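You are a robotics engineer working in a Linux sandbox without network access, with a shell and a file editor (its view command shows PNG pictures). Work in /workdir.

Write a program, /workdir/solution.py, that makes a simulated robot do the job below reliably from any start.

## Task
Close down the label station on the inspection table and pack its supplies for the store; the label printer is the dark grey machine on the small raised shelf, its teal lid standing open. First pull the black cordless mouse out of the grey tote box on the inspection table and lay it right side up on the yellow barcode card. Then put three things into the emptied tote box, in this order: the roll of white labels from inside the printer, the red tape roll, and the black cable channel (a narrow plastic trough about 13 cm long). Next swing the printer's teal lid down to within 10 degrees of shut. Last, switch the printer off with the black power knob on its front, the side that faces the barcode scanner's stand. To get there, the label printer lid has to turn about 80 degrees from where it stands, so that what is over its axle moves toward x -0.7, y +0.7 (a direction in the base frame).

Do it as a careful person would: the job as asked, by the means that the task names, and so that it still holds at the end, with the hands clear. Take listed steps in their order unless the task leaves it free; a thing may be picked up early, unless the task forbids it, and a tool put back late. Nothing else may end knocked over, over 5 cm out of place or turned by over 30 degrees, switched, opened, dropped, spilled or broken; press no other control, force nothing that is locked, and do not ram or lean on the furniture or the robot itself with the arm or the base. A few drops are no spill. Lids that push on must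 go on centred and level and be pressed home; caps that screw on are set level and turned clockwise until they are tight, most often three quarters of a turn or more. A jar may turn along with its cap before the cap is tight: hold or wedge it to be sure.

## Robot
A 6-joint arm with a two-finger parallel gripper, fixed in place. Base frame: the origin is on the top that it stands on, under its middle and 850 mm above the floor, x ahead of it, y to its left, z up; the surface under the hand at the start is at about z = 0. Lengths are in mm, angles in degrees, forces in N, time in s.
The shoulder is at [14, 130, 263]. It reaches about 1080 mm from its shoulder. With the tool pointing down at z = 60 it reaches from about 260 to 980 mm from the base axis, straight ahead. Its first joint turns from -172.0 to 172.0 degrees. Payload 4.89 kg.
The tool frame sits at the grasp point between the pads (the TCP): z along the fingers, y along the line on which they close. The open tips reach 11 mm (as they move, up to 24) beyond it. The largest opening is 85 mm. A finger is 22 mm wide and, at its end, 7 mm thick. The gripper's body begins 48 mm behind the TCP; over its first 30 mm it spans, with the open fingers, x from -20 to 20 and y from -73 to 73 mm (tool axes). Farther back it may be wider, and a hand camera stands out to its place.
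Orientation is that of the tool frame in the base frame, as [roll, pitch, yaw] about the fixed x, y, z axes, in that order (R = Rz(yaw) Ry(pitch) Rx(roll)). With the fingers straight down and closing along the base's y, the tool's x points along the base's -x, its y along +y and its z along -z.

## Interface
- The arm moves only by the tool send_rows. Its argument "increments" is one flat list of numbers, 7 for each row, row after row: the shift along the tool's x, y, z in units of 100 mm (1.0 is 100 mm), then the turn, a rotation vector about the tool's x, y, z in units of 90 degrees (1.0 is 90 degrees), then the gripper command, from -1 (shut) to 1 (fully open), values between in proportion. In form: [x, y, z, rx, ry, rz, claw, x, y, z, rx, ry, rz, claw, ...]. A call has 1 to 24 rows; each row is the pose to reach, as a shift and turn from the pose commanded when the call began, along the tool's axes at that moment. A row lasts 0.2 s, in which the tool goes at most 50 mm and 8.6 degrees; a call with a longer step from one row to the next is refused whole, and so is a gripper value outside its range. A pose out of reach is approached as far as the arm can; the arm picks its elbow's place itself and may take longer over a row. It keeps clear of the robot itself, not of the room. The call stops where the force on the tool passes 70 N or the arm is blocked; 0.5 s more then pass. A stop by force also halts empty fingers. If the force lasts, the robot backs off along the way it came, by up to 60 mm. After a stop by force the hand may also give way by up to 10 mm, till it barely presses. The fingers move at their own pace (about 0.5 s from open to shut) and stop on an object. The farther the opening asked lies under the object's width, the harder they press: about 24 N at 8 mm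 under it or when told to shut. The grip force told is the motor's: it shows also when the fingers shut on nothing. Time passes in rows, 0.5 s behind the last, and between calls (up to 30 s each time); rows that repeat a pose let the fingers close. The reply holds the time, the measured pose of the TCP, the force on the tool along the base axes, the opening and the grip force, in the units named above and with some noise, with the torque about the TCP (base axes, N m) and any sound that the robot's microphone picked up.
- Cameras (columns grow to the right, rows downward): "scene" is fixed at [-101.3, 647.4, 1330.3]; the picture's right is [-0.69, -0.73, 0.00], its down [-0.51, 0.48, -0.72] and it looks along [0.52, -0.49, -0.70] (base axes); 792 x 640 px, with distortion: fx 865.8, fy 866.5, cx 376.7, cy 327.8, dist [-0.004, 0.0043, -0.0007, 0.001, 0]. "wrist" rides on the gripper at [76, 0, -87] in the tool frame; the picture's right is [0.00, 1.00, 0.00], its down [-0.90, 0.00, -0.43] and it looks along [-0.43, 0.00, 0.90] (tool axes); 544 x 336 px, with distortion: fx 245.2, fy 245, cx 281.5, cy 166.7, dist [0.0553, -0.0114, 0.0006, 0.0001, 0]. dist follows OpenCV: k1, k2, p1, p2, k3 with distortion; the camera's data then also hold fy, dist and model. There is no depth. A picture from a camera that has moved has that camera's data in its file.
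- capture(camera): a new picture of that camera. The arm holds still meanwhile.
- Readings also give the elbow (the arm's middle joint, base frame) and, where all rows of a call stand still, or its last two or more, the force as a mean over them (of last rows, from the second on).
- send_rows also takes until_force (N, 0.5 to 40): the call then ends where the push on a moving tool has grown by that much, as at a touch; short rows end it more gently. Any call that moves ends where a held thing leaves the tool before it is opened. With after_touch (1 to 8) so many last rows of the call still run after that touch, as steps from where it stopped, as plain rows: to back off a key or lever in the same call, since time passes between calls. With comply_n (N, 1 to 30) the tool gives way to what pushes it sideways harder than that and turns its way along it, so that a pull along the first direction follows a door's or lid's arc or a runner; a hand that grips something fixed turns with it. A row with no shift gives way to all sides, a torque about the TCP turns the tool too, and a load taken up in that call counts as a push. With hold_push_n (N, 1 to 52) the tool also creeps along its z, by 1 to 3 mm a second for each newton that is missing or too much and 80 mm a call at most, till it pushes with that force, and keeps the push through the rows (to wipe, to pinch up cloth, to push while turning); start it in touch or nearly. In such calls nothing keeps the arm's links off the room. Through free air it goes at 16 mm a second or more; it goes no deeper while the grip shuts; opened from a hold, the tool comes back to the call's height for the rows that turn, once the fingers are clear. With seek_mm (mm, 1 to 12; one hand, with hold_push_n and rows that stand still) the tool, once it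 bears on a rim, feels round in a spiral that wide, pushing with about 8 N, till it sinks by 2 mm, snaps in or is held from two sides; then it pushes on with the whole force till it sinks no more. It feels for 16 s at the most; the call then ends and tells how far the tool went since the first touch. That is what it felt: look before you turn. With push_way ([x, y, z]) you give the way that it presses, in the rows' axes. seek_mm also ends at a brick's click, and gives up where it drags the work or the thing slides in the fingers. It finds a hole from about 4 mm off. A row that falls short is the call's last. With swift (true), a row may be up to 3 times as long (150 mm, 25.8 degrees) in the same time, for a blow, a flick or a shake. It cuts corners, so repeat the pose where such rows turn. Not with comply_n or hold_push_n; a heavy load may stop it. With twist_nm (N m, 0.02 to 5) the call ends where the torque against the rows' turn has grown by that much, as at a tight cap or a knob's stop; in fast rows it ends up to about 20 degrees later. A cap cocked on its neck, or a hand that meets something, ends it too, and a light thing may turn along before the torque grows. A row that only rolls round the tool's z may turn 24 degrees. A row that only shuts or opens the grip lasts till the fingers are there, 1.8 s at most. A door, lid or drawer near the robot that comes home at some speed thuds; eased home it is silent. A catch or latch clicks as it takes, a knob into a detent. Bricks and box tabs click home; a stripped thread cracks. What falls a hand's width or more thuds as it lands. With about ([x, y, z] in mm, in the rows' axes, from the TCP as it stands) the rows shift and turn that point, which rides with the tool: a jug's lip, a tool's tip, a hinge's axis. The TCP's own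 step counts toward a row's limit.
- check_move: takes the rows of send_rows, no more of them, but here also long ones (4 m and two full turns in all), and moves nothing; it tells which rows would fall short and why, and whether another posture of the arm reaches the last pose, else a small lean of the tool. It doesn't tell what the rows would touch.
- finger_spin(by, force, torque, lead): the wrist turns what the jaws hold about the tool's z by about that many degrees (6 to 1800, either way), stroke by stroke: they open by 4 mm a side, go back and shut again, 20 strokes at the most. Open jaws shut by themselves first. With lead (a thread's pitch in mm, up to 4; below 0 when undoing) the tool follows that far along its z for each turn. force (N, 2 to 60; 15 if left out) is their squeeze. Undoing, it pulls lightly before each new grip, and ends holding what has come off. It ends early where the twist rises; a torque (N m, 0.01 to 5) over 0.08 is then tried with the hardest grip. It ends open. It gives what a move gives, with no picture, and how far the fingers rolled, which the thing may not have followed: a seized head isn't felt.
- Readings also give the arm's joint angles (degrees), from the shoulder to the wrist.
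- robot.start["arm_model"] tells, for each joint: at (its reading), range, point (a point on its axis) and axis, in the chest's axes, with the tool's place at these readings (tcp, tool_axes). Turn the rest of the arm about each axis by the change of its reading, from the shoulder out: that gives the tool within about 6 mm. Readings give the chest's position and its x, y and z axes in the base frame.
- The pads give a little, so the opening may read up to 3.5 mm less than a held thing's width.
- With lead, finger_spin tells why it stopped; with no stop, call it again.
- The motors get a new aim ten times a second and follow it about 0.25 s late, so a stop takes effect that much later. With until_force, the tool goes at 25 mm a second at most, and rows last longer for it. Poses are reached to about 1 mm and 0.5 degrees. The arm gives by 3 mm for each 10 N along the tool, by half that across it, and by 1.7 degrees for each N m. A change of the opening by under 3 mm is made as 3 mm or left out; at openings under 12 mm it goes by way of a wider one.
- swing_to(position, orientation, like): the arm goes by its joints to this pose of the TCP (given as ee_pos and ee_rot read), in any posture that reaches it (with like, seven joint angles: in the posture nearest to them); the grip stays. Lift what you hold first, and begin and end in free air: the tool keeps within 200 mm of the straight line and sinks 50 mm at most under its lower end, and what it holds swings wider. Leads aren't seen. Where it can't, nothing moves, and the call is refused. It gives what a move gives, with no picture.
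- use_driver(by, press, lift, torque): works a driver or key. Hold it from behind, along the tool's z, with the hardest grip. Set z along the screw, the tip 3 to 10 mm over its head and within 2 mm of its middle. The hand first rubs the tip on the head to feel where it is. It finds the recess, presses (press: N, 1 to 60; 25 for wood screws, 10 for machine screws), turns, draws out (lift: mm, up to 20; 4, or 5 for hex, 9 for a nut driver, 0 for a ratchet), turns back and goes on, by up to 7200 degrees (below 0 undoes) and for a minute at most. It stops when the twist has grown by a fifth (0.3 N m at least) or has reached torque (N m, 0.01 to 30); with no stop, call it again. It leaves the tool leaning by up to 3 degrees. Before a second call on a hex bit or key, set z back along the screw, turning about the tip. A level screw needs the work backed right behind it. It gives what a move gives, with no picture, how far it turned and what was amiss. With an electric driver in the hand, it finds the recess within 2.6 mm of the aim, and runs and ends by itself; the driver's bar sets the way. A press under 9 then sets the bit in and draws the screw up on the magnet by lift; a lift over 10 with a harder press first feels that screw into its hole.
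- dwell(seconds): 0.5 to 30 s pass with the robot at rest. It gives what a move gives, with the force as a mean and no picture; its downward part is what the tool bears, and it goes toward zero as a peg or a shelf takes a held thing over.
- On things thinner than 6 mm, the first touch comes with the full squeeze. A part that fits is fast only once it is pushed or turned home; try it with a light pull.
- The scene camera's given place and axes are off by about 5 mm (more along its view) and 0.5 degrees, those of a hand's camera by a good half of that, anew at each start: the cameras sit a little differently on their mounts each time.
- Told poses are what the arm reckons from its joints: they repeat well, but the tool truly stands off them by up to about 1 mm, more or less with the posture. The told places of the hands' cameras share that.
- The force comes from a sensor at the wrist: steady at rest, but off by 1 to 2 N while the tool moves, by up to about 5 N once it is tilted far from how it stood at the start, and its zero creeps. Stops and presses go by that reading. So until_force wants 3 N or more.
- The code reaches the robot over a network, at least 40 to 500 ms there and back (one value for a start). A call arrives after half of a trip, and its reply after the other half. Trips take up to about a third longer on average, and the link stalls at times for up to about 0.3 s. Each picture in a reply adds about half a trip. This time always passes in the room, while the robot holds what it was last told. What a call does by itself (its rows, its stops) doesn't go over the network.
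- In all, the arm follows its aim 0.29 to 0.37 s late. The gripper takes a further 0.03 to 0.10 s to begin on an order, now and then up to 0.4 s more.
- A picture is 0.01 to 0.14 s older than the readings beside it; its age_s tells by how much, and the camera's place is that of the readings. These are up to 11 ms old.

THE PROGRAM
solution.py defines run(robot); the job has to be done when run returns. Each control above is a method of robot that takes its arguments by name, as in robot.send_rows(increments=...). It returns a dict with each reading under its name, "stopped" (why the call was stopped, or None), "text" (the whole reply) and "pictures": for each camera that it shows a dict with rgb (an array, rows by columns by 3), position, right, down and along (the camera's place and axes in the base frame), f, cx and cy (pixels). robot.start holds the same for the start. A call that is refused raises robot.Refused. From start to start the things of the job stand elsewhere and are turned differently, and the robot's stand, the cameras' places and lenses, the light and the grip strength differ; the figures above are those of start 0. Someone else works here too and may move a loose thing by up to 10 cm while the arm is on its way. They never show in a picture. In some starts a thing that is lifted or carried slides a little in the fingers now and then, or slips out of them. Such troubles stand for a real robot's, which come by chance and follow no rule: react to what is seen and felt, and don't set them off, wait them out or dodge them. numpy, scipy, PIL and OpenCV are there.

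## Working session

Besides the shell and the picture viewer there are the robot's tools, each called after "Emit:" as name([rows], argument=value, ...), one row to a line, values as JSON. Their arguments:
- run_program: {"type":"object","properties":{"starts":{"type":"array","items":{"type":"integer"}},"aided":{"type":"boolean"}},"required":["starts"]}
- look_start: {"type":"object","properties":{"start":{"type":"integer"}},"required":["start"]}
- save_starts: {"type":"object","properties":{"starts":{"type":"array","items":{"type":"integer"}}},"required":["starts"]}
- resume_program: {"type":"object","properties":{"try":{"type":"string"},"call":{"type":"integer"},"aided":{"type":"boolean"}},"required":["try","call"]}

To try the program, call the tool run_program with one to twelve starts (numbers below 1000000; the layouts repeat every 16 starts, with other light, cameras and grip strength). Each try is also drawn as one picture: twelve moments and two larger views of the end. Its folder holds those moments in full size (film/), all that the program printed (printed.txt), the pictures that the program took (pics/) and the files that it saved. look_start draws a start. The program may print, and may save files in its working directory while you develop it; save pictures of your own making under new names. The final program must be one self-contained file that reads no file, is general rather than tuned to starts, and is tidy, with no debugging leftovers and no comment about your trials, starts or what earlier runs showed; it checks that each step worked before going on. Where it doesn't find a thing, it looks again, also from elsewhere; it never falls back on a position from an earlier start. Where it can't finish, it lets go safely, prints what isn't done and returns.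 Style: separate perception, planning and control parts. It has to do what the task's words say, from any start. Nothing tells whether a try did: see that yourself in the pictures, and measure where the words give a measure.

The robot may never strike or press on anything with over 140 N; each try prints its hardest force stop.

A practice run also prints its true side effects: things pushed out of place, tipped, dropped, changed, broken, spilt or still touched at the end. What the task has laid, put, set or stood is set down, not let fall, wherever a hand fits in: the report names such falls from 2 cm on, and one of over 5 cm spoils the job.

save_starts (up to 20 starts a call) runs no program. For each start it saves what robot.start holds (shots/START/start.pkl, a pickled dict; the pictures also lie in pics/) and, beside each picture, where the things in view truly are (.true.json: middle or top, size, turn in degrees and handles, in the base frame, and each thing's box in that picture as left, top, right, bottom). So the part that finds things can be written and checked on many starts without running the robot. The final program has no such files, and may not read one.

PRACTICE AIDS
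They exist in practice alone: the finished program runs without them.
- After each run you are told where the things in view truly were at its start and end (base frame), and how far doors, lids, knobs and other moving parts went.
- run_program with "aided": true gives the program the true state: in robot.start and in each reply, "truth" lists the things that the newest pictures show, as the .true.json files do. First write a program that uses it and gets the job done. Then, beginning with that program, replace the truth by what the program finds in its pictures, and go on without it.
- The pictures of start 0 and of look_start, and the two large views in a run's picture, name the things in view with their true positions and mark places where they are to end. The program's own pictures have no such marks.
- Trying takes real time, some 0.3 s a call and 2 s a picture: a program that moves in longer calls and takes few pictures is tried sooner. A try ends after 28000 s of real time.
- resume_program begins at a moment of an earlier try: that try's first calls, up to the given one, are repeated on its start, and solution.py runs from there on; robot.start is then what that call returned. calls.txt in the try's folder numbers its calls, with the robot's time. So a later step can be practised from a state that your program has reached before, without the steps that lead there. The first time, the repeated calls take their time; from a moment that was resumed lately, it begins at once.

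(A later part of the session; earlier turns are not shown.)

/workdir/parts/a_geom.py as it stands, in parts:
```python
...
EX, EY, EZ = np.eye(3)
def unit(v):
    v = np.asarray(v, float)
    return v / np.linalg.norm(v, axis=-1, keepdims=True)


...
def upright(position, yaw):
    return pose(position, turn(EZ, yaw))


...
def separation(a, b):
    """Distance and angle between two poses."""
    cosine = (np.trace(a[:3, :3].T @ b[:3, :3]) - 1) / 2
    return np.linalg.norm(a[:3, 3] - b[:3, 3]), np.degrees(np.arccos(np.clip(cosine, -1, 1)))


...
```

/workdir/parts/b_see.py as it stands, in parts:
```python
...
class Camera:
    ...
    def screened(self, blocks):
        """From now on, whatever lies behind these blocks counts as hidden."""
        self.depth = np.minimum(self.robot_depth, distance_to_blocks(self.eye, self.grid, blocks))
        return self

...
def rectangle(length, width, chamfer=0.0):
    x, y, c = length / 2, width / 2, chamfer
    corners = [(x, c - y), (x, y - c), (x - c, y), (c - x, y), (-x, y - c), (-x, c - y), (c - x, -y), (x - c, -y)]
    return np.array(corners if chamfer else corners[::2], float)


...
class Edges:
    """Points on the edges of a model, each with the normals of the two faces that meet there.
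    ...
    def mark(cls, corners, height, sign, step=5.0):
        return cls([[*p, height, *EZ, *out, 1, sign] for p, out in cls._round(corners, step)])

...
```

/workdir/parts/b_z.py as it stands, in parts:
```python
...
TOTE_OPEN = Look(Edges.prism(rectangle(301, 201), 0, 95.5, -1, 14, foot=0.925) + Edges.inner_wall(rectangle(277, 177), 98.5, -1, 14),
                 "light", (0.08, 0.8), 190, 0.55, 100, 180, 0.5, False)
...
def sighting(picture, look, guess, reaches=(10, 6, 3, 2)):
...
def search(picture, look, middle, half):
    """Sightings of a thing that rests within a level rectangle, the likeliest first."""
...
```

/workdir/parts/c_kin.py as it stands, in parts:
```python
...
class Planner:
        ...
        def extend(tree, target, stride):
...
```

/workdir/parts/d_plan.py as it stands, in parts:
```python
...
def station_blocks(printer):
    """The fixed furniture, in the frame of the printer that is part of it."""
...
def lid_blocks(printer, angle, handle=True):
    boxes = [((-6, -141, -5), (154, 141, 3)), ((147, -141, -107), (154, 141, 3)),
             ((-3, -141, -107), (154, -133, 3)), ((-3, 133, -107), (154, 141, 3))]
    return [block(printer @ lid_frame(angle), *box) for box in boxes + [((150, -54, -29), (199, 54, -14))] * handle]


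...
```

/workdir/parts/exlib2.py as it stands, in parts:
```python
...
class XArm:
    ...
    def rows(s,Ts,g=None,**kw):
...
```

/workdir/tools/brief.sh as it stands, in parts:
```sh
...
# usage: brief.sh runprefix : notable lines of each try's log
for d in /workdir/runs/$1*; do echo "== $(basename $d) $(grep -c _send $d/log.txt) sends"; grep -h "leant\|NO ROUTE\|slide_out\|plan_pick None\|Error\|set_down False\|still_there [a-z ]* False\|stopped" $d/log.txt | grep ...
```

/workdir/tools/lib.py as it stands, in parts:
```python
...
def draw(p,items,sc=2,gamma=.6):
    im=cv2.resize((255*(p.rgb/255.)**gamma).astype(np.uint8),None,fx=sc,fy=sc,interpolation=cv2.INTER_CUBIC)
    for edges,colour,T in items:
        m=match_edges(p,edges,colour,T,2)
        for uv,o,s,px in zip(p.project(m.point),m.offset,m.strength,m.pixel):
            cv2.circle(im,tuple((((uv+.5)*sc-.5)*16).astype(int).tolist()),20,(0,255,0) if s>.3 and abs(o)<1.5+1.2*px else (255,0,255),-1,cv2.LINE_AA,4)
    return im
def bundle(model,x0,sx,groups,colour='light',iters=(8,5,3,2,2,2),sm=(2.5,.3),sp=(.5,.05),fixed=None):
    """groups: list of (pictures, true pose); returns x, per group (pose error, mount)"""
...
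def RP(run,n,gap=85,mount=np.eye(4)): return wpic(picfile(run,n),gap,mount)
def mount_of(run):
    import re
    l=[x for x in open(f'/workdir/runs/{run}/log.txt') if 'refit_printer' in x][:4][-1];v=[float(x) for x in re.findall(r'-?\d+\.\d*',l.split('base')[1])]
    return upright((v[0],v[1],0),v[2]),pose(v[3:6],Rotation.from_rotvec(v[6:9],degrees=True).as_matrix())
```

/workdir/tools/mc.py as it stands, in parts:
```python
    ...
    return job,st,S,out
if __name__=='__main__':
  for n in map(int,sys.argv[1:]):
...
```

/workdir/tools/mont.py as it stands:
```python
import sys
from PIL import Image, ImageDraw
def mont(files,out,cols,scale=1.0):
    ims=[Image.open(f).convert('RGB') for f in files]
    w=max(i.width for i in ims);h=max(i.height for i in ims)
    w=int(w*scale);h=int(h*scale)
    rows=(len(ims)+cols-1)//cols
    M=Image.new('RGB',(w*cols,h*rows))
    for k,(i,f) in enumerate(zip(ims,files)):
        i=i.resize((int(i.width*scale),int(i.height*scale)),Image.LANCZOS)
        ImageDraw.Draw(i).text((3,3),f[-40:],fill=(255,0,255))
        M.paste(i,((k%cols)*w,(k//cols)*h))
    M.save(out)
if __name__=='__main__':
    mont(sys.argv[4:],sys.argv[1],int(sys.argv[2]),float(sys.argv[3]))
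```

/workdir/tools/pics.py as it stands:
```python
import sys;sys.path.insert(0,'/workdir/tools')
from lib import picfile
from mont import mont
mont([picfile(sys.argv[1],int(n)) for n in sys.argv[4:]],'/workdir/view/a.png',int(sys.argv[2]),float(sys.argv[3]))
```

View /workdir/view/a.png

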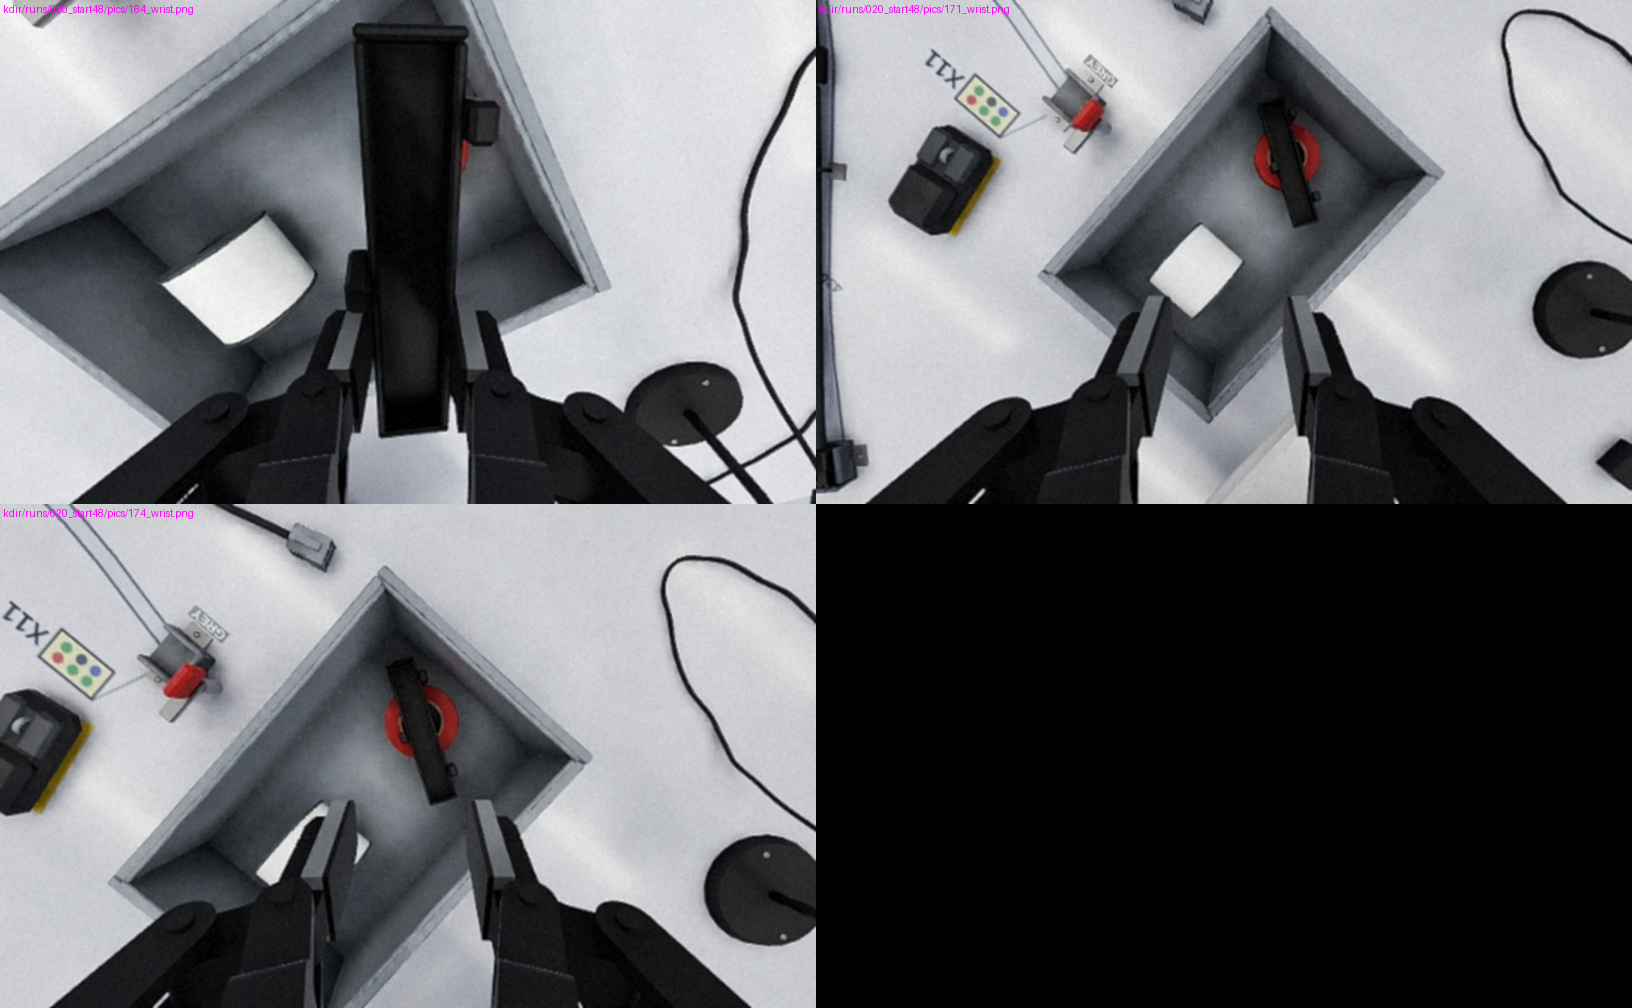

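```bash
cd /workdir && sed -n '/^\[3[7-9]\]/,/^\[118\]/p' runs/020_start59/log.txt | grep -v "picture\|clutter" | sed "s/stopped in row/SR/; s/the force on the tool changed by as much as was asked; t/F/; s/_send //; s/until_force/uf/; s/F=\[[^]]*\]//; s/np.float64//g; s/ 0.0s//" | cut -c1-140
```

```text
[37] t=96 n=15  (-199.5,-89.7,479.7|-0,t67) err=0.7  gap=81.9  
[38] t=105 n=23 {'uf': 15} (-57.6,0.1,409.7|-0,t63) err=0.8  gap=81.9  
[39] search roll (-0.5,-0.3,285.5|0,t0)0.41/1.0 (28.3,74.4,285.5|171,t0)0.19/0.9 (-20.5,-5.7,285.5|93,t0)0.13/1.0 0.2s
[39] way_to_roll ['(-51.4,-4.3,381.8|3,t47)', '(-31.2,-3.0,369.8|0,t35)', '(-16.9,-3.3,351.3|4,t31)'] 2.1s
[40] t=112 n=21 {'uf': 10} (-16.5,-3.5,351.1|4,t31) err=0.5  gap=81.9  
[41] t=114 n=3  (-17.1,-3.4,352.2|4,t31) err=1.3  gap=62.4  
[42] t=118 n=24  (-54.7,-2.2,394.0|2,t54) err=30.7  gap=0.0 SR 16: the held thing left the tool; the commanded pose is now  
[43] t=123 n=24  (-126.3,-45.4,473.8|0,t64) err=0.5  gap=0.0  
[44] t=126 n=10  (-199.7,-89.5,480.3|1,t67) err=0.7  gap=0.0  
[45] t=128 n=3  (-199.7,-89.5,480.3|1,t67) err=0.0  gap=72.3  
[46] t=129 n=3  (-199.7,-89.5,480.3|1,t67) err=0.0  gap=82.6  
[47] t=130 n=3  (-199.7,-89.6,480.1|-0,t68) err=0.5  gap=82.6  
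[48] t=140 n=23 {'uf': 15} (-58.5,-1.2,409.2|0,t62) err=1.3  gap=82.6  
[49] search roll (-35.5,-2.1,285.5|110,t0)0.35/1.0 (75.8,58.2,285.5|91,t0)0.32/1.0 (-41.2,4.2,285.5|20,t0)0.23/1.0 0.3s
[49] way_to_roll None 2.1s
[50] t=147 n=24  (-166.7,-70.5,476.2|-0,t66) err=1.2  gap=82.6  
[51] t=149 n=5  (-200.1,-89.7,480.2|0,t67) err=0.4  gap=82.6  
[52] t=150 n=3  (-200.1,-89.7,480.0|-0,t68) err=0.3  gap=82.6  
[53] t=159 n=23 {'uf': 15} (-58.9,0.6,409.2|-0,t62) err=1.1  gap=82.6  
[54] search roll (-35.5,-1.9,285.5|3,t0)0.64/1.0 (76.5,58.9,285.5|90,t0)0.28/1.0 (-39.2,-2.1,285.5|2,t0)0.27/1.0 0.2s
[54] way_to_roll ['(-53.7,-4.5,381.0|3,t46)', '(-40.3,-3.8,369.7|-1,t33)', '(-48.0,-4.3,353.3|2,t24)'] 2.1s
[55] t=167 n=21 {'uf': 10} (-47.8,-5.5,353.8|2,t24) err=1.3  gap=82.6  
[56] t=168 n=3  (-47.9,-5.6,354.5|2,t24) err=0.7  gap=61.1  
[57] t=174 n=24  (-63.7,-4.3,422.6|-1,t60) err=0.8  gap=61.1  
[58] t=179 n=24  (-200.1,-89.4,479.6|1,t67) err=0.7  gap=61.1  
[59] t=180 n=1  (-200.3,-90.3,479.3|-0,t68) err=0.8  gap=61.1  
[60] t=191 n=24  (-167.6,-270.1,440.6|2,t4) err=1.4  gap=60.2  
[61] t=194 n=12  (-176.1,-286.3,209.3|0,t0) err=1.1  gap=60.2  
[62] still_there tote box False q=(0.42, (0.42), array([0.7, 0.1]))
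[62] set_down False 5.4s
[63] t=200 n=24  (-250.0,-245.0,305.9|-103,t22) err=0.6  gap=60.2  
[64] t=201 n=2  (-250.4,-245.0,306.6|-104,t22) err=0.5  gap=60.2  
[65] sightings tote box (-259.7,-285.6,0.0|0,t0)0.91/0.7 (-259.8,-286.1,0.0|0,t0)0.90/0.7 (-259.8,-325.8,0.0|160,t0)0.44/0.8 0.5s
[65] sightings cable channel (195.3,-267.0,0.0|74,t0)1.00/0.6 (191.8,-279.4,0.0|74,t0)0.32/0.6 (82.5,-589.6,0.0|39,t0)0.20/0.3 0.2s
[66] t=209 n=22  (-224.1,-253.4,271.5|-128,t15) err=84.9  gap=50.6 SR 7: the held thing left the tool; the commanded pose is now t ['heard: 
[67] t=213 n=16  (-175.3,-285.6,209.1|-180,t0) err=0.6  gap=0.0  
[68] t=215 n=3  (-175.3,-285.6,209.0|-180,t0) err=0.1  gap=72.3  
[69] t=218 n=10  (-145.6,-313.6,217.0|136,t22) err=0.8  gap=72.3  
[70] sightings label roll (-190.3,-280.8,4.0|61,t0)1.00/1.0 (-291.2,-544.5,0.0|174,t0)0.28/0.8 (-296.0,-532.7,0.0|33,t0)0.24/1.0 1.5s
[70] sightings cable channel (-410.8,-310.6,0.0|90,t0)0.99/0.4 (-410.8,-334.2,0.0|90,t0)0.94/0.4 (-410.5,-283.9,0.0|90,t0)0.44/0.3 0.3s
[71] t=222 n=6  (-229.4,-313.6,306.0|137,t22) err=0.3  gap=72.3  
[72] sightings tote box (-259.7,-285.6,0.0|0,t0)0.88/0.9 (-270.4,-285.6,0.0|0,t0)0.65/0.9 (-259.6,-297.1,0.0|0,t0)0.55/0.9 1.2s
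[72] sightings cable channel (-407.3,-310.1,0.0|94,t0)0.99/0.4 (-407.4,-262.0,0.0|81,t0)0.98/0.4 (-108.4,-252.3,0.0|90,t0)0.68/0.4 0.3s
[72] plan_pick label roll tilt 20 cost 4.3 (-195.6,-290.4,72.6|61,t20) False 2.2s
[72] slide_out label roll False
[73] t=227 n=3  (-229.4,-313.6,305.9|137,t22) err=0.1  gap=82.6  
[73] plan_pick label roll tilt 20 cost 4.3 (-195.6,-290.4,72.6|61,t20) False 2.3s
[74] t=233 n=15  (-196.0,-290.3,208.0|61,t20) err=0.6  gap=82.6  
[75] still_there tote box True q=(0.85, (0.68), array([0.2, 0. ]))
[75] sightings label roll (-190.2,-280.6,4.0|62,t0)1.00/1.0 (-190.2,-280.6,4.0|62,t0)1.00/1.0 (-200.1,-270.6,4.0|13,t0)0.26/1.0 0.8s
[75] plan_pick label roll tilt 20 cost 3.5 (-195.4,-290.2,72.6|62,t20) False 1.1s
[76] t=236 n=3  (-194.9,-290.5,206.8|62,t20) err=0.9  gap=82.6  
[77] t=242 n=24 {'uf': 8} (-196.2,-290.2,72.9|61,t20) err=0.9  gap=82.6  
[78] t=244 n=3  (-196.0,-290.3,73.4|61,t20) err=0.5  gap=60.2  
[79] t=246 n=8  (-195.1,-289.8,106.1|62,t20) err=0.5  gap=60.2  
[80] t=249 n=8  (-195.8,-290.3,207.1|62,t20) err=0.6  gap=60.2  
[81] t=260 n=24  (-179.6,-286.7,206.0|142,t6) err=0.8  gap=60.2  
[82] t=263 n=13  (-175.5,-284.9,209.1|-180,t0) err=0.7  gap=60.2  
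[83] still_there tote box True q=(0.89, (0.36), array([0.5, 0.1]))
[84] t=268 n=22 {'uf': 8} (-176.2,-285.4,100.2|-180,t0) err=11.7  gap=60.2 SR 21: F 
[85] t=271 n=12  (-176.1,-285.7,209.9|-180,t0) err=0.6  gap=60.2  
[85] set_down False 5.5s
[86] t=277 n=22  (-250.0,-245.2,305.9|-104,t22) err=0.7  gap=60.2  
[87] sightings tote box (-259.7,-285.5,0.0|0,t0)0.92/0.7 (-259.7,-296.7,0.0|0,t0)0.57/0.7 (-265.5,-315.4,0.0|160,t0)0.47/0.8 0.6s
[87] sightings cable channel (195.5,-266.5,0.0|74,t0)1.00/0.6 (191.6,-280.0,0.0|74,t0)0.28/0.6 (-501.5,-0.2,0.0|124,t0)0.35/0.3 0.2s
[88] t=289 n=22  (-175.6,-285.8,209.8|-179,t0) err=0.6  gap=60.2  
[89] still_there tote box True q=(0.89, (0.36), array([0.4, 0.2]))
[90] t=294 n=22 {'uf': 8} (-175.2,-285.2,100.1|-180,t0) err=11.6  gap=60.2 SR 21: F 
[91] t=297 n=12  (-176.5,-284.5,209.4|-180,t0) err=1.1  gap=60.2  
[91] set_down False 5.4s
[92] t=303 n=22  (-250.4,-246.5,306.4|-103,t22) err=1.1  gap=60.2  
[93] sightings tote box (-259.9,-286.0,0.0|0,t0)0.91/0.7 (-259.8,-285.5,0.0|0,t0)0.91/0.7 (-249.1,-285.5,0.0|0,t0)0.54/0.7 0.5s
[93] sightings cable channel (195.4,-266.6,0.0|74,t0)1.00/0.6 (187.8,-293.4,0.0|74,t0)0.22/0.6 (-495.8,-15.7,0.0|125,t0)0.28/0.3 0.2s
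[94] t=311 n=22  (-230.4,-251.2,280.4|-122,t17) err=95.7  gap=0.0 SR 5: the held thing left the tool; the commanded pose is now t ['heard: t
[95] t=312 n=3  (-230.5,-251.2,280.3|-122,t17) err=0.1  gap=72.0  
[96] t=316 n=15  (-192.6,-267.0,215.9|157,t22) err=0.5  gap=72.0  
[97] sightings label roll (-240.1,-260.4,4.0|65,t0)1.00/1.0 (-188.0,-450.2,0.0|19,t0)0.68/0.3 (-324.2,-469.6,0.0|20,t0)0.21/0.9 1.1s
[97] sightings cable channel (-184.2,-212.6,4.0|0,t0)0.65/0.7 (-407.7,-309.7,0.0|95,t0)0.98/0.5 (-410.8,-262.1,0.0|90,t0)0.91/0.4 0.3s
[98] t=320 n=5  (-230.5,-314.6,305.9|136,t22) err=1.0  gap=72.0  
[99] sightings tote box (-259.3,-285.6,0.0|0,t0)0.88/0.9 (-260.8,-291.0,0.0|3,t0)0.76/0.9 (-263.7,-312.0,0.0|160,t0)0.59/0.9 1.0s
[99] sightings cable channel (-407.9,-262.2,0.0|87,t0)0.93/0.5 (-179.6,-212.9,4.0|0,t0)0.68/0.6 (-158.5,-212.8,4.0|0,t0)0.46/0.6 0.2s
[99] plan_pick label roll tilt 0 cost 1.3 (-240.1,-260.4,74.5|-115,t0) False 2.0s
[100] t=324 n=3  (-230.5,-314.6,305.9|136,t22) err=0.0  gap=81.9  
[100] plan_pick label roll tilt 0 cost 1.3 (-240.1,-260.4,74.5|-115,t0) False 2.0s
[101] t=331 n=20  (-239.2,-260.4,210.1|-115,t0) err=1.0  gap=81.9  
[102] still_there tote box True q=(0.95, (0.72), array([0.5, 0.1]))
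[102] sightings label roll (-239.8,-259.9,4.0|65,t0)1.00/1.0 (-317.9,-305.3,4.0|169,t0)0.24/1.0 (-309.3,-273.3,4.0|93,t0)0.18/1.0 0.5s
[102] plan_pick label roll tilt 0 cost 0.3 (-239.8,-259.9,74.5|-115,t0) False 1.7s
[103] t=335 n=3  (-240.2,-260.3,209.2|-115,t0) err=0.6  gap=81.9  
[104] t=341 n=24 {'uf': 8} (-239.9,-258.9,74.1|-115,t0) err=1.1  gap=81.9  
[105] t=343 n=3  (-239.7,-258.9,74.0|-115,t0) err=0.2  gap=60.2  
[106] t=345 n=8  (-240.5,-260.5,108.7|-115,t0) err=1.0  gap=60.2  
[107] t=347 n=8  (-240.3,-260.1,209.9|-115,t0) err=0.7  gap=60.2  
[108] t=357 n=20  (-175.3,-285.3,209.5|-180,t0) err=0.1  gap=60.2  
[109] still_there tote box True q=(0.89, (0.32), array([0.2, 0. ]))
[110] t=363 n=22 {'uf': 8} (-175.4,-285.3,88.5|-180,t0) err=0.2  gap=60.2  
[111] t=365 n=23 {'uf': 5} (-175.1,-285.2,74.6|-180,t0) err=28.1  gap=60.2 SR 10: F 
[112] t=367 n=3  (-175.1,-285.2,74.6|-180,t0) err=0.0  gap=73.0  
[113] t=369 n=9  (-175.2,-285.7,115.1|-179,t0) err=0.3  gap=73.0  
[114] t=371 n=6  (-175.9,-285.4,209.2|-180,t0) err=0.7  gap=73.0  
[114] set_down True 5.1s
[115] t=374 n=10  (-229.3,-314.2,306.3|136,t22) err=0.6  gap=73.0  
[116] sightings tote box (-259.5,-285.4,0.0|0,t0)0.87/0.9 (-270.3,-285.4,0.0|0,t0)0.64/0.9 (-260.6,-322.2,0.0|160,t0)0.55/0.8 1.1s
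[116] sightings cable channel (-406.8,-261.2,0.0|87,t0)0.96/0.5 (-391.8,-235.5,4.0|71,t0)0.77/0.4 (-405.5,-310.3,0.0|93,t0)0.59/0.5 0.3s
[116] sightings label roll (-176.4,-285.5,4.0|0,t0)1.00/1.0 (-172.1,-274.4,4.0|141,t0)0.16/1.0 (-334.2,-461.5,0.0|-0,t0)0.18/0.8 0.7s
[117] t=378 n=3  (-229.3,-314.2,306.2|136,t22) err=0.1  gap=85.1  
[117] plan_pick red tape roll tilt 10 cost 2.3 (-155.5,-473.1,21.5|150,t10) False 5.2s
[118] t=385 n=9  (-154.6,-473.0,156.8|150,t10) err=0.9  gap=85.1  
```

```bash
cd /workdir && grep -H "still_there" runs/020*/log.txt | sed 's/np.float64//g; s/runs.020_start//; s/log.txt://; s/still_there//; s/array//' | awk '{print}' | grep -v "True q=(0\.[89]\|True q=(1" | cut -c1-90
```

```text
48/[25]  barcode card True q=(0.0, (0.0), ([0., 0.])) 0.0s
48/[44]  tote box True q=(0.52, (0.39), ([1.2, 0.5])) 0.0s
48/[54]  tote box False q=(0.32, (0.22), ([2.6, 0.6])) 0.0s
48/[60]  tote box False q=(0.32, (0.22), ([1.8, 0.6])) 0.0s
48/[64]  tote box False q=(0.31, (0.22), ([1.7, 0.6])) 0.0s
48/[70]  tote box False q=(0.32, (0.23), ([1.8, 0.6])) 0.0s
48/[74]  tote box True q=(0.54, (0.22), ([3.9, 0.6])) 0.0s
48/[119]  tote box True q=(0.0, (0.0), ([0., 0.])) 0.0s
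50/[17]  tote box True q=(0.78, (0.66), ([0.2, 0.1])) 0.0s
50/[26]  barcode card True q=(0.0, (0.06), ([0.2, 0.2])) 0.0s
50/[45]  tote box False q=(0.4, (0.4), ([1.1, 0.2])) 0.0s
50/[105]  tote box True q=(0.0, (0.0), ([0., 0.])) 0.0s
51/[38]  barcode card True q=(0.0, (0.0), ([0., 0.])) 0.0s
51/[58]  tote box True q=(0.61, (0.42), ([0.8, 0.2])) 0.0s
51/[68]  tote box False q=(0.42, (0.24), ([3.1, 0.2])) 0.0s
51/[76]  tote box False q=(0.44, (0.26), ([2.2, 0.1])) 0.0s
51/[80]  tote box False q=(0.41, (0.24), ([2.6, 0.1])) 0.0s
51/[88]  tote box False q=(0.41, (0.24), ([2.4, 0.3])) 0.0s
51/[92]  tote box False q=(0.42, (0.26), ([2.1, 0.1])) 0.0s
51/[100]  tote box False q=(0.39, (0.25), ([2.2, 0. ])) 0.0s
51/[104]  tote box False q=(0.43, (0.26), ([2.4, 0.1])) 0.0s
51/[121]  tote box True q=(0.64, (0.31), ([2.6, 0.1])) 0.0s
51/[138]  tote box True q=(0.0, (0.0), ([0., 0.])) 0.0s
52/[31]  barcode card True q=(0.0, (0.0), ([0., 0.])) 0.0s
52/[52]  tote box True q=(0.49, (0.41), ([1.7, 0.3])) 0.0s
52/[64]  tote box True q=(0.72, (0.22), ([3. , 0.1])) 0.0s
52/[83]  tote box True q=(0.0, (0.0), ([0., 0.])) 0.0s
53/[33]  barcode card True q=(0.0, (0.0), ([0., 0.])) 0.0s
53/[52]  tote box False q=(0.45, (0.38), ([1.7, 0. ])) 0.0s
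53/[76]  tote box True q=(0.0, (0.0), ([0., 0.])) 0.0s
53/[101]  tote box True q=(0.0, (0.0), ([0., 0.])) 0.0s
53/[103]  tote box True q=(0.0, (0.0), ([0., 0.])) 0.0s
54/[55]  tote box True q=(0.67, (0.47), ([0.6, 0. ])) 0.0s
54/[65]  barcode card True q=(0.0, (0.0), ([0., 0.])) 0.0s
54/[98]  tote box True q=(0.69, (0.18), ([2.3, 0.2])) 0.0s
54/[123]  tote box True q=(0.0, (0.0), ([0., 0.])) 0.0s
54/[131]  tote box True q=(0.64, (0.61), ([4.7, 1.7])) 0.0s
57/[40]  barcode card True q=(0.0, (0.06), ([0.9, 0.6])) 0.0s
57/[60]  tote box False q=(0.44, (0.4), ([1.6, 0.1])) 0.0s
57/[92]  tote box True q=(0.74, (0.17), ([3.2, 0.3])) 0.0s
58/[25]  barcode card True q=(0.0, (0.0), ([0., 0.])) 0.0s
59/[62]  tote box False q=(0.42, (0.42), ([0.7, 0.1])) 0.0s
59/[142]  tote box True q=(0.65, (0.13), ([4.2, 0.4])) 0.0s
59/[149]  tote box True q=(0.77, (0.46), ([0.4, 0. ])) 0.0s
60/[26]  barcode card True q=(0.0, (0.0), ([0., 0.])) 0.0s
60/[47]  tote box False q=(0.41, (0.38), ([0.8, 0.1])) 0.0s
60/[85]  tote box True q=(0.79, (0.09), ([2.4, 0.1])) 0.0s
60/[93]  tote box True q=(0.76, (0.48), ([0.5, 0. ])) 0.0s
62/[39]  barcode card True q=(0.0, (0.0), ([0., 0.])) 0.0s
62/[60]  tote box True q=(0.55, (0.4), ([0.7, 0. ])) 0.0s
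62/[70]  tote box True q=(0.62, (0.15), ([5.7, 1.8])) 0.0s
62/[90]  tote box True q=(0.0, (0.0), ([0., 0.])) 0.0s
63/[25]  barcode card True q=(0.0, (0.0), ([0., 0.])) 0.0s
63/[45]  tote box True q=(0.79, (0.36), ([2.9, 0.4])) 0.0s
63/[55]  tote box True q=(0.56, (0.21), ([3.1, 0. ])) 0.0s
63/[78]  tote box True q=(0.0, (0.0), ([0., 0.])) 0.0s
63/[85]  tote box True q=(0.0, (0.0), ([0., 0.])) 0.0s
63/[89]  tote box True q=(0.0, (0.0), ([0., 0.])) 0.0s
```

```bash
cd /workdir && cat > /tmp/l.py <<'E'
import sys;sys.path.insert(0,'/workdir/tools')
from lib import *
ims=[]
for run,n,g in (('020_start48',54,85),('020_start51',68,85),('020_start59',62,60),('020_start60',47,60)):
    S,m=mount_of(run)
    p=RP(run,n,g,m)
    ims.append(draw(p,[(TOTE_OPEN.edges,'light',S@upright((-259.7,-285.3,0),0))],1.5,1))
cv2.imwrite('/workdir/view/a.png',np.vstack([np.hstack(ims[:2]),np.hstack(ims[2:])])[...,::-1])
E
python3 /tmp/l.py
```

```text
(no output)
```

View /workdir/view/a.png

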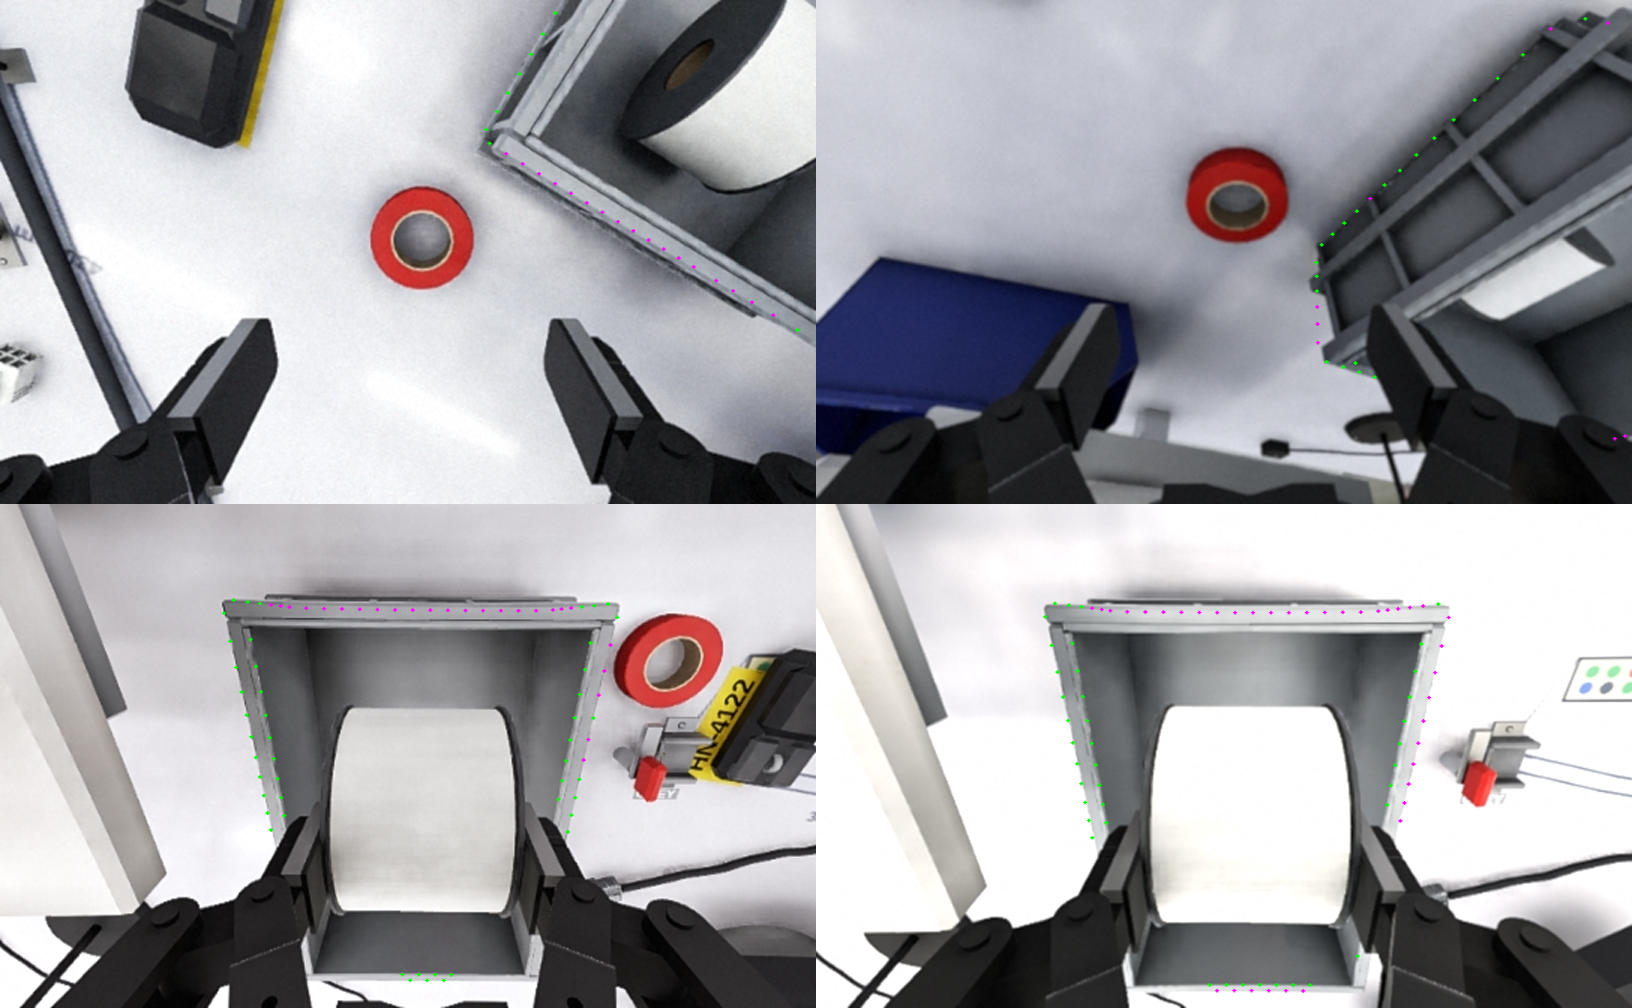

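```bash
cd /workdir && cat > /tmp/tote.py <<'E'
import sys,re;sys.path.insert(0,'/workdir/tools')
from lib import *
def loft(levels,sign,step):
    rings=[np.array([[*p,z] for p in c]) for z,c in levels];n=len(rings[0]);rows=[]
    normals=[np.tile(-EZ,(n,1))]+[unit(np.cross(np.roll(a,-1,0)-a,b-a)) for a,b in zip(rings,rings[1:])]+[np.tile(EZ,(n,1))]
    def edge(a,b,f,s):
        m=max(1,round(np.linalg.norm(b-a)/step));rows.extend([[*(a+t*(b-a)),*f,*s,0,sign] for t in (np.arange(m)+.5)/m])
    for k,r in enumerate(rings):
        for i in range(n):
            edge(r[i],r[(i+1)%n],normals[k][i],normals[k+1][i])
            if k: edge(rings[k-1][i],r[i],normals[k][i-1],normals[k][i])
    return Edges(rows)
D=[]
for d in sorted(glob.glob('/workdir/runs/020_*')):
    run=os.path.basename(d);S,m=mount_of(run);gap=85;T=None;ps=[]
    lines=open(d+'/log.txt').read().splitlines()
    for l in lines:
        n=int(l[1:l.index(']')]) if l.startswith('[') else None
        if '_send' in l: gap=float(re.search(r'gap=([\d.]+)',l)[1])
        if 'sightings tote box (' in l and n:
            v=[float(x) for x in re.findall(r'-?\d+\.?\d*',l.split('tote box')[1])[:7]]
            if v[5]>.7 and 'wrist' in [x for x in lines if x.startswith(f'[{n}] picture')][0]:
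                T=upright((v[0],v[1],0),v[3]);ps.append((n,gap,T,'look'))
        if 'still_there tote' in l and T is not None: ps.append((n,gap,T,'still'))
    # keep those of the unmoved tote
    ps=[x for x in ps if np.linalg.norm(x[2][:2,3]-(-260,-285))<3]
    D.append((run,S,[(RP(run,n,g,m),kind,n) for n,g,T,kind in ps]))
print([(r,len(p)) for r,S,p in D])
T0=upright((-260,-285.3,0),0)
def model(x):
    return loft([(0,rectangle(x[0],x[1])),(x[2],rectangle(x[3],x[4])),(x[5],rectangle(x[6],x[7]))],-1,14)+Edges.mark(rectangle(x[8],x[9]),x[10],-1,14)
if __name__=='__main__':
    import pickle
    for r,S,ps in D:
        for p,_,_ in ps: p.screened(station_blocks(S)+lid_blocks(S,85))
    x,out,T=bundle(model,[278,186,22,300,200,95.5,301,201,277,177,98.5],[10]*11,[([p for p,_,_ in ps],S@T0) for r,S,ps in D if ps],sm=(.3,.05),sp=(1,.2),iters=(6,5,3,3,2,2))
    print(out[:,:3].round(1).tolist())
E
python3 /tmp/tote.py
```

```text
[('020_start48', 20), ('020_start50', 10), ('020_start51', 26), ('020_start52', 13), ('020_start53', 15), ('020_start54', 9), ('020_start57', 17), ('020_start58', 2), ('020_start59', 20), ('020_start60', 12), ('020_start62', 12), ('020_start63', 12)]
median px 0.19 x [282.0, 181.5, 43.6, 299.4, 197.8, 97.5, 299.8, 200.0, 276.4, 176.6, 100.0] sd [0.3, 0.6, 1.3, 0.3, 0.5, 0.1, 0.2, 0.1, 0.1, 0.1, 0.1]
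[[2.7, 0.3, -0.0], [-0.3, 0.2, 0.0], [-0.4, 1.6, -0.2], [1.7, -0.7, 0.2], [1.2, 0.5, -0.1], [-0.3, 0.1, 0.1], [0.8, -0.6, 0.1], [0.4, 0.9, 0.0], [0.4, -0.2, 0.1], [-0.3, -0.1, 0.0], [1.0, 0.0, -0.0], [0.4, 0.2, -0.0]]
```

```bash
cd /workdir && cat > /tmp/tote2.py <<'E'
exec(open('/tmp/tote.py').read().split("if __name__")[0])
for r,S,ps in D:
    for p,_,_ in ps: p.screened(station_blocks(S)+lid_blocks(S,85))
cands={'old':TOTE_OPEN.edges,'new':model([282,182,43,299.5,198,97.5,300,200,276.4,176.6,100]),
 'rib25':model([282,182,25,297,197,97.5,300,200,276.4,176.6,100]),
 'two':loft([(0,rectangle(285,185)),(97.5,rectangle(300,200))],-1,14)+Edges.mark(rectangle(276.4,176.6),100,-1,14),
 'rim':Edges.mark(rectangle(300,200),97.5,-1,14)+Edges.mark(rectangle(276.4,176.6),100,-1,14),
 'inner':Edges.mark(rectangle(276.4,176.6),100,-1,10)}
rng=np.random.default_rng(0)
for name,E in cands.items():
    look=TOTE_OPEN._replace(edges=E);res={'still':[],'look':[]};bad=[]
    for r,S,ps in D:
        for p,kind,n in ps:
            s=sighting(p,look,S@T0,(5,3));d=separation(s.pose,S@T0)
            if s.share>.15: res[kind].append((s.quality,d[0],d[1]))
            if kind=='still' and s.share>.15:
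                for k in range(6):
                    a=rng.uniform(0,7);dist=rng.uniform(20,100);W=S@T0@upright((dist*np.cos(a),dist*np.sin(a),0),0)
                    s=sighting(p,look,W,(5,3));bad.append(s.quality if s.share>.15 else 1)
    print(name,{k:(len(v),np.percentile(np.array(v)[:,0],[0,5,15,50]).round(2).tolist(),np.percentile(np.array(v)[:,1],[50,90,100]).round(1).tolist()) for k,v in res.items()},'displaced',np.percentile([b for b in bad if b<1],[50,80,90,95,99]).round(2),round(np.mean(np.array(bad)==1),2))
E
python3 /tmp/tote2.py
```

```text
[('020_start48', 20), ('020_start50', 10), ('020_start51', 26), ('020_start52', 13), ('020_start53', 15), ('020_start54', 9), ('020_start57', 17), ('020_start58', 2), ('020_start59', 20), ('020_start60', 12), ('020_start62', 12), ('020_start63', 12)]
old {'still': (82, [0.27, 0.4, 0.44, 0.81], [1.5, 3.8, 6.5]), 'look': (69, [0.46, 0.57, 0.88, 0.94], [1.2, 2.1, 2.6])} displaced [0.2  0.35 0.45 0.54 0.67] 0.03
new {'still': (82, [0.41, 0.47, 0.68, 0.85], [1.1, 3.4, 4.2]), 'look': (69, [0.46, 0.59, 0.88, 0.94], [1.1, 2.2, 2.8])} displaced [0.21 0.35 0.46 0.52 0.61] 0.03
rib25 {'still': (82, [0.41, 0.47, 0.68, 0.85], [1.1, 2.9, 6.7]), 'look': (69, [0.46, 0.59, 0.88, 0.94], [1.1, 2.2, 2.8])} displaced [0.19 0.35 0.42 0.5  0.64] 0.03
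two {'still': (81, [0.41, 0.47, 0.72, 0.85], [1.3, 3.5, 4.5]), 'look': (69, [0.46, 0.59, 0.88, 0.94], [1.1, 2.2, 2.8])} displaced [0.2  0.33 0.44 0.5  0.63] 0.03
rim {'still': (78, [0.32, 0.41, 0.55, 0.84], [1.1, 3.5, 17.1]), 'look': (69, [0.46, 0.59, 0.88, 0.94], [1.1, 2.2, 2.8])} displaced [0.21 0.33 0.45 0.51 0.62] 0.05
inner {'still': (78, [0.46, 0.5, 0.71, 0.92], [1.2, 4.1, 14.7]), 'look': (69, [0.47, 0.61, 0.99, 1.0], [1.1, 2.3, 3.0])} displaced [0.19 0.34 0.45 0.57 0.86] 0.08
```

```bash
cd /workdir && grep "^\[84\]\|^\[90\]\|^\[111\]" runs/020_start59/log.txt | cut -c1-130; grep -n "^ *84 \|^ *90 " runs/020_start59/calls.txt | cut -c1-300; python3 tools/pics.py 020_start59 3 1 83 89 109
```

```text
[84] _send t=268 n=22 {'until_force': 8} (-176.2,-285.4,100.2|-180,t0) err=11.7 F=[-0.4, 0.2, -2.0] gap=60.2 stopped in row 21: th
[90] _send t=294 n=22 {'until_force': 8} (-175.2,-285.2,100.1|-180,t0) err=11.6 F=[-0.7, 0.1, -2.4] gap=60.2 stopped in row 21: th
[111] _send t=365 n=23 {'until_force': 5} (-175.1,-285.2,74.6|-180,t0) err=28.1 F=[-0.8, -0.2, -2.5] gap=60.2 stopped in row 10: t
84:84 268.2 s send_rows
90:90 294.1 s send_rows
```

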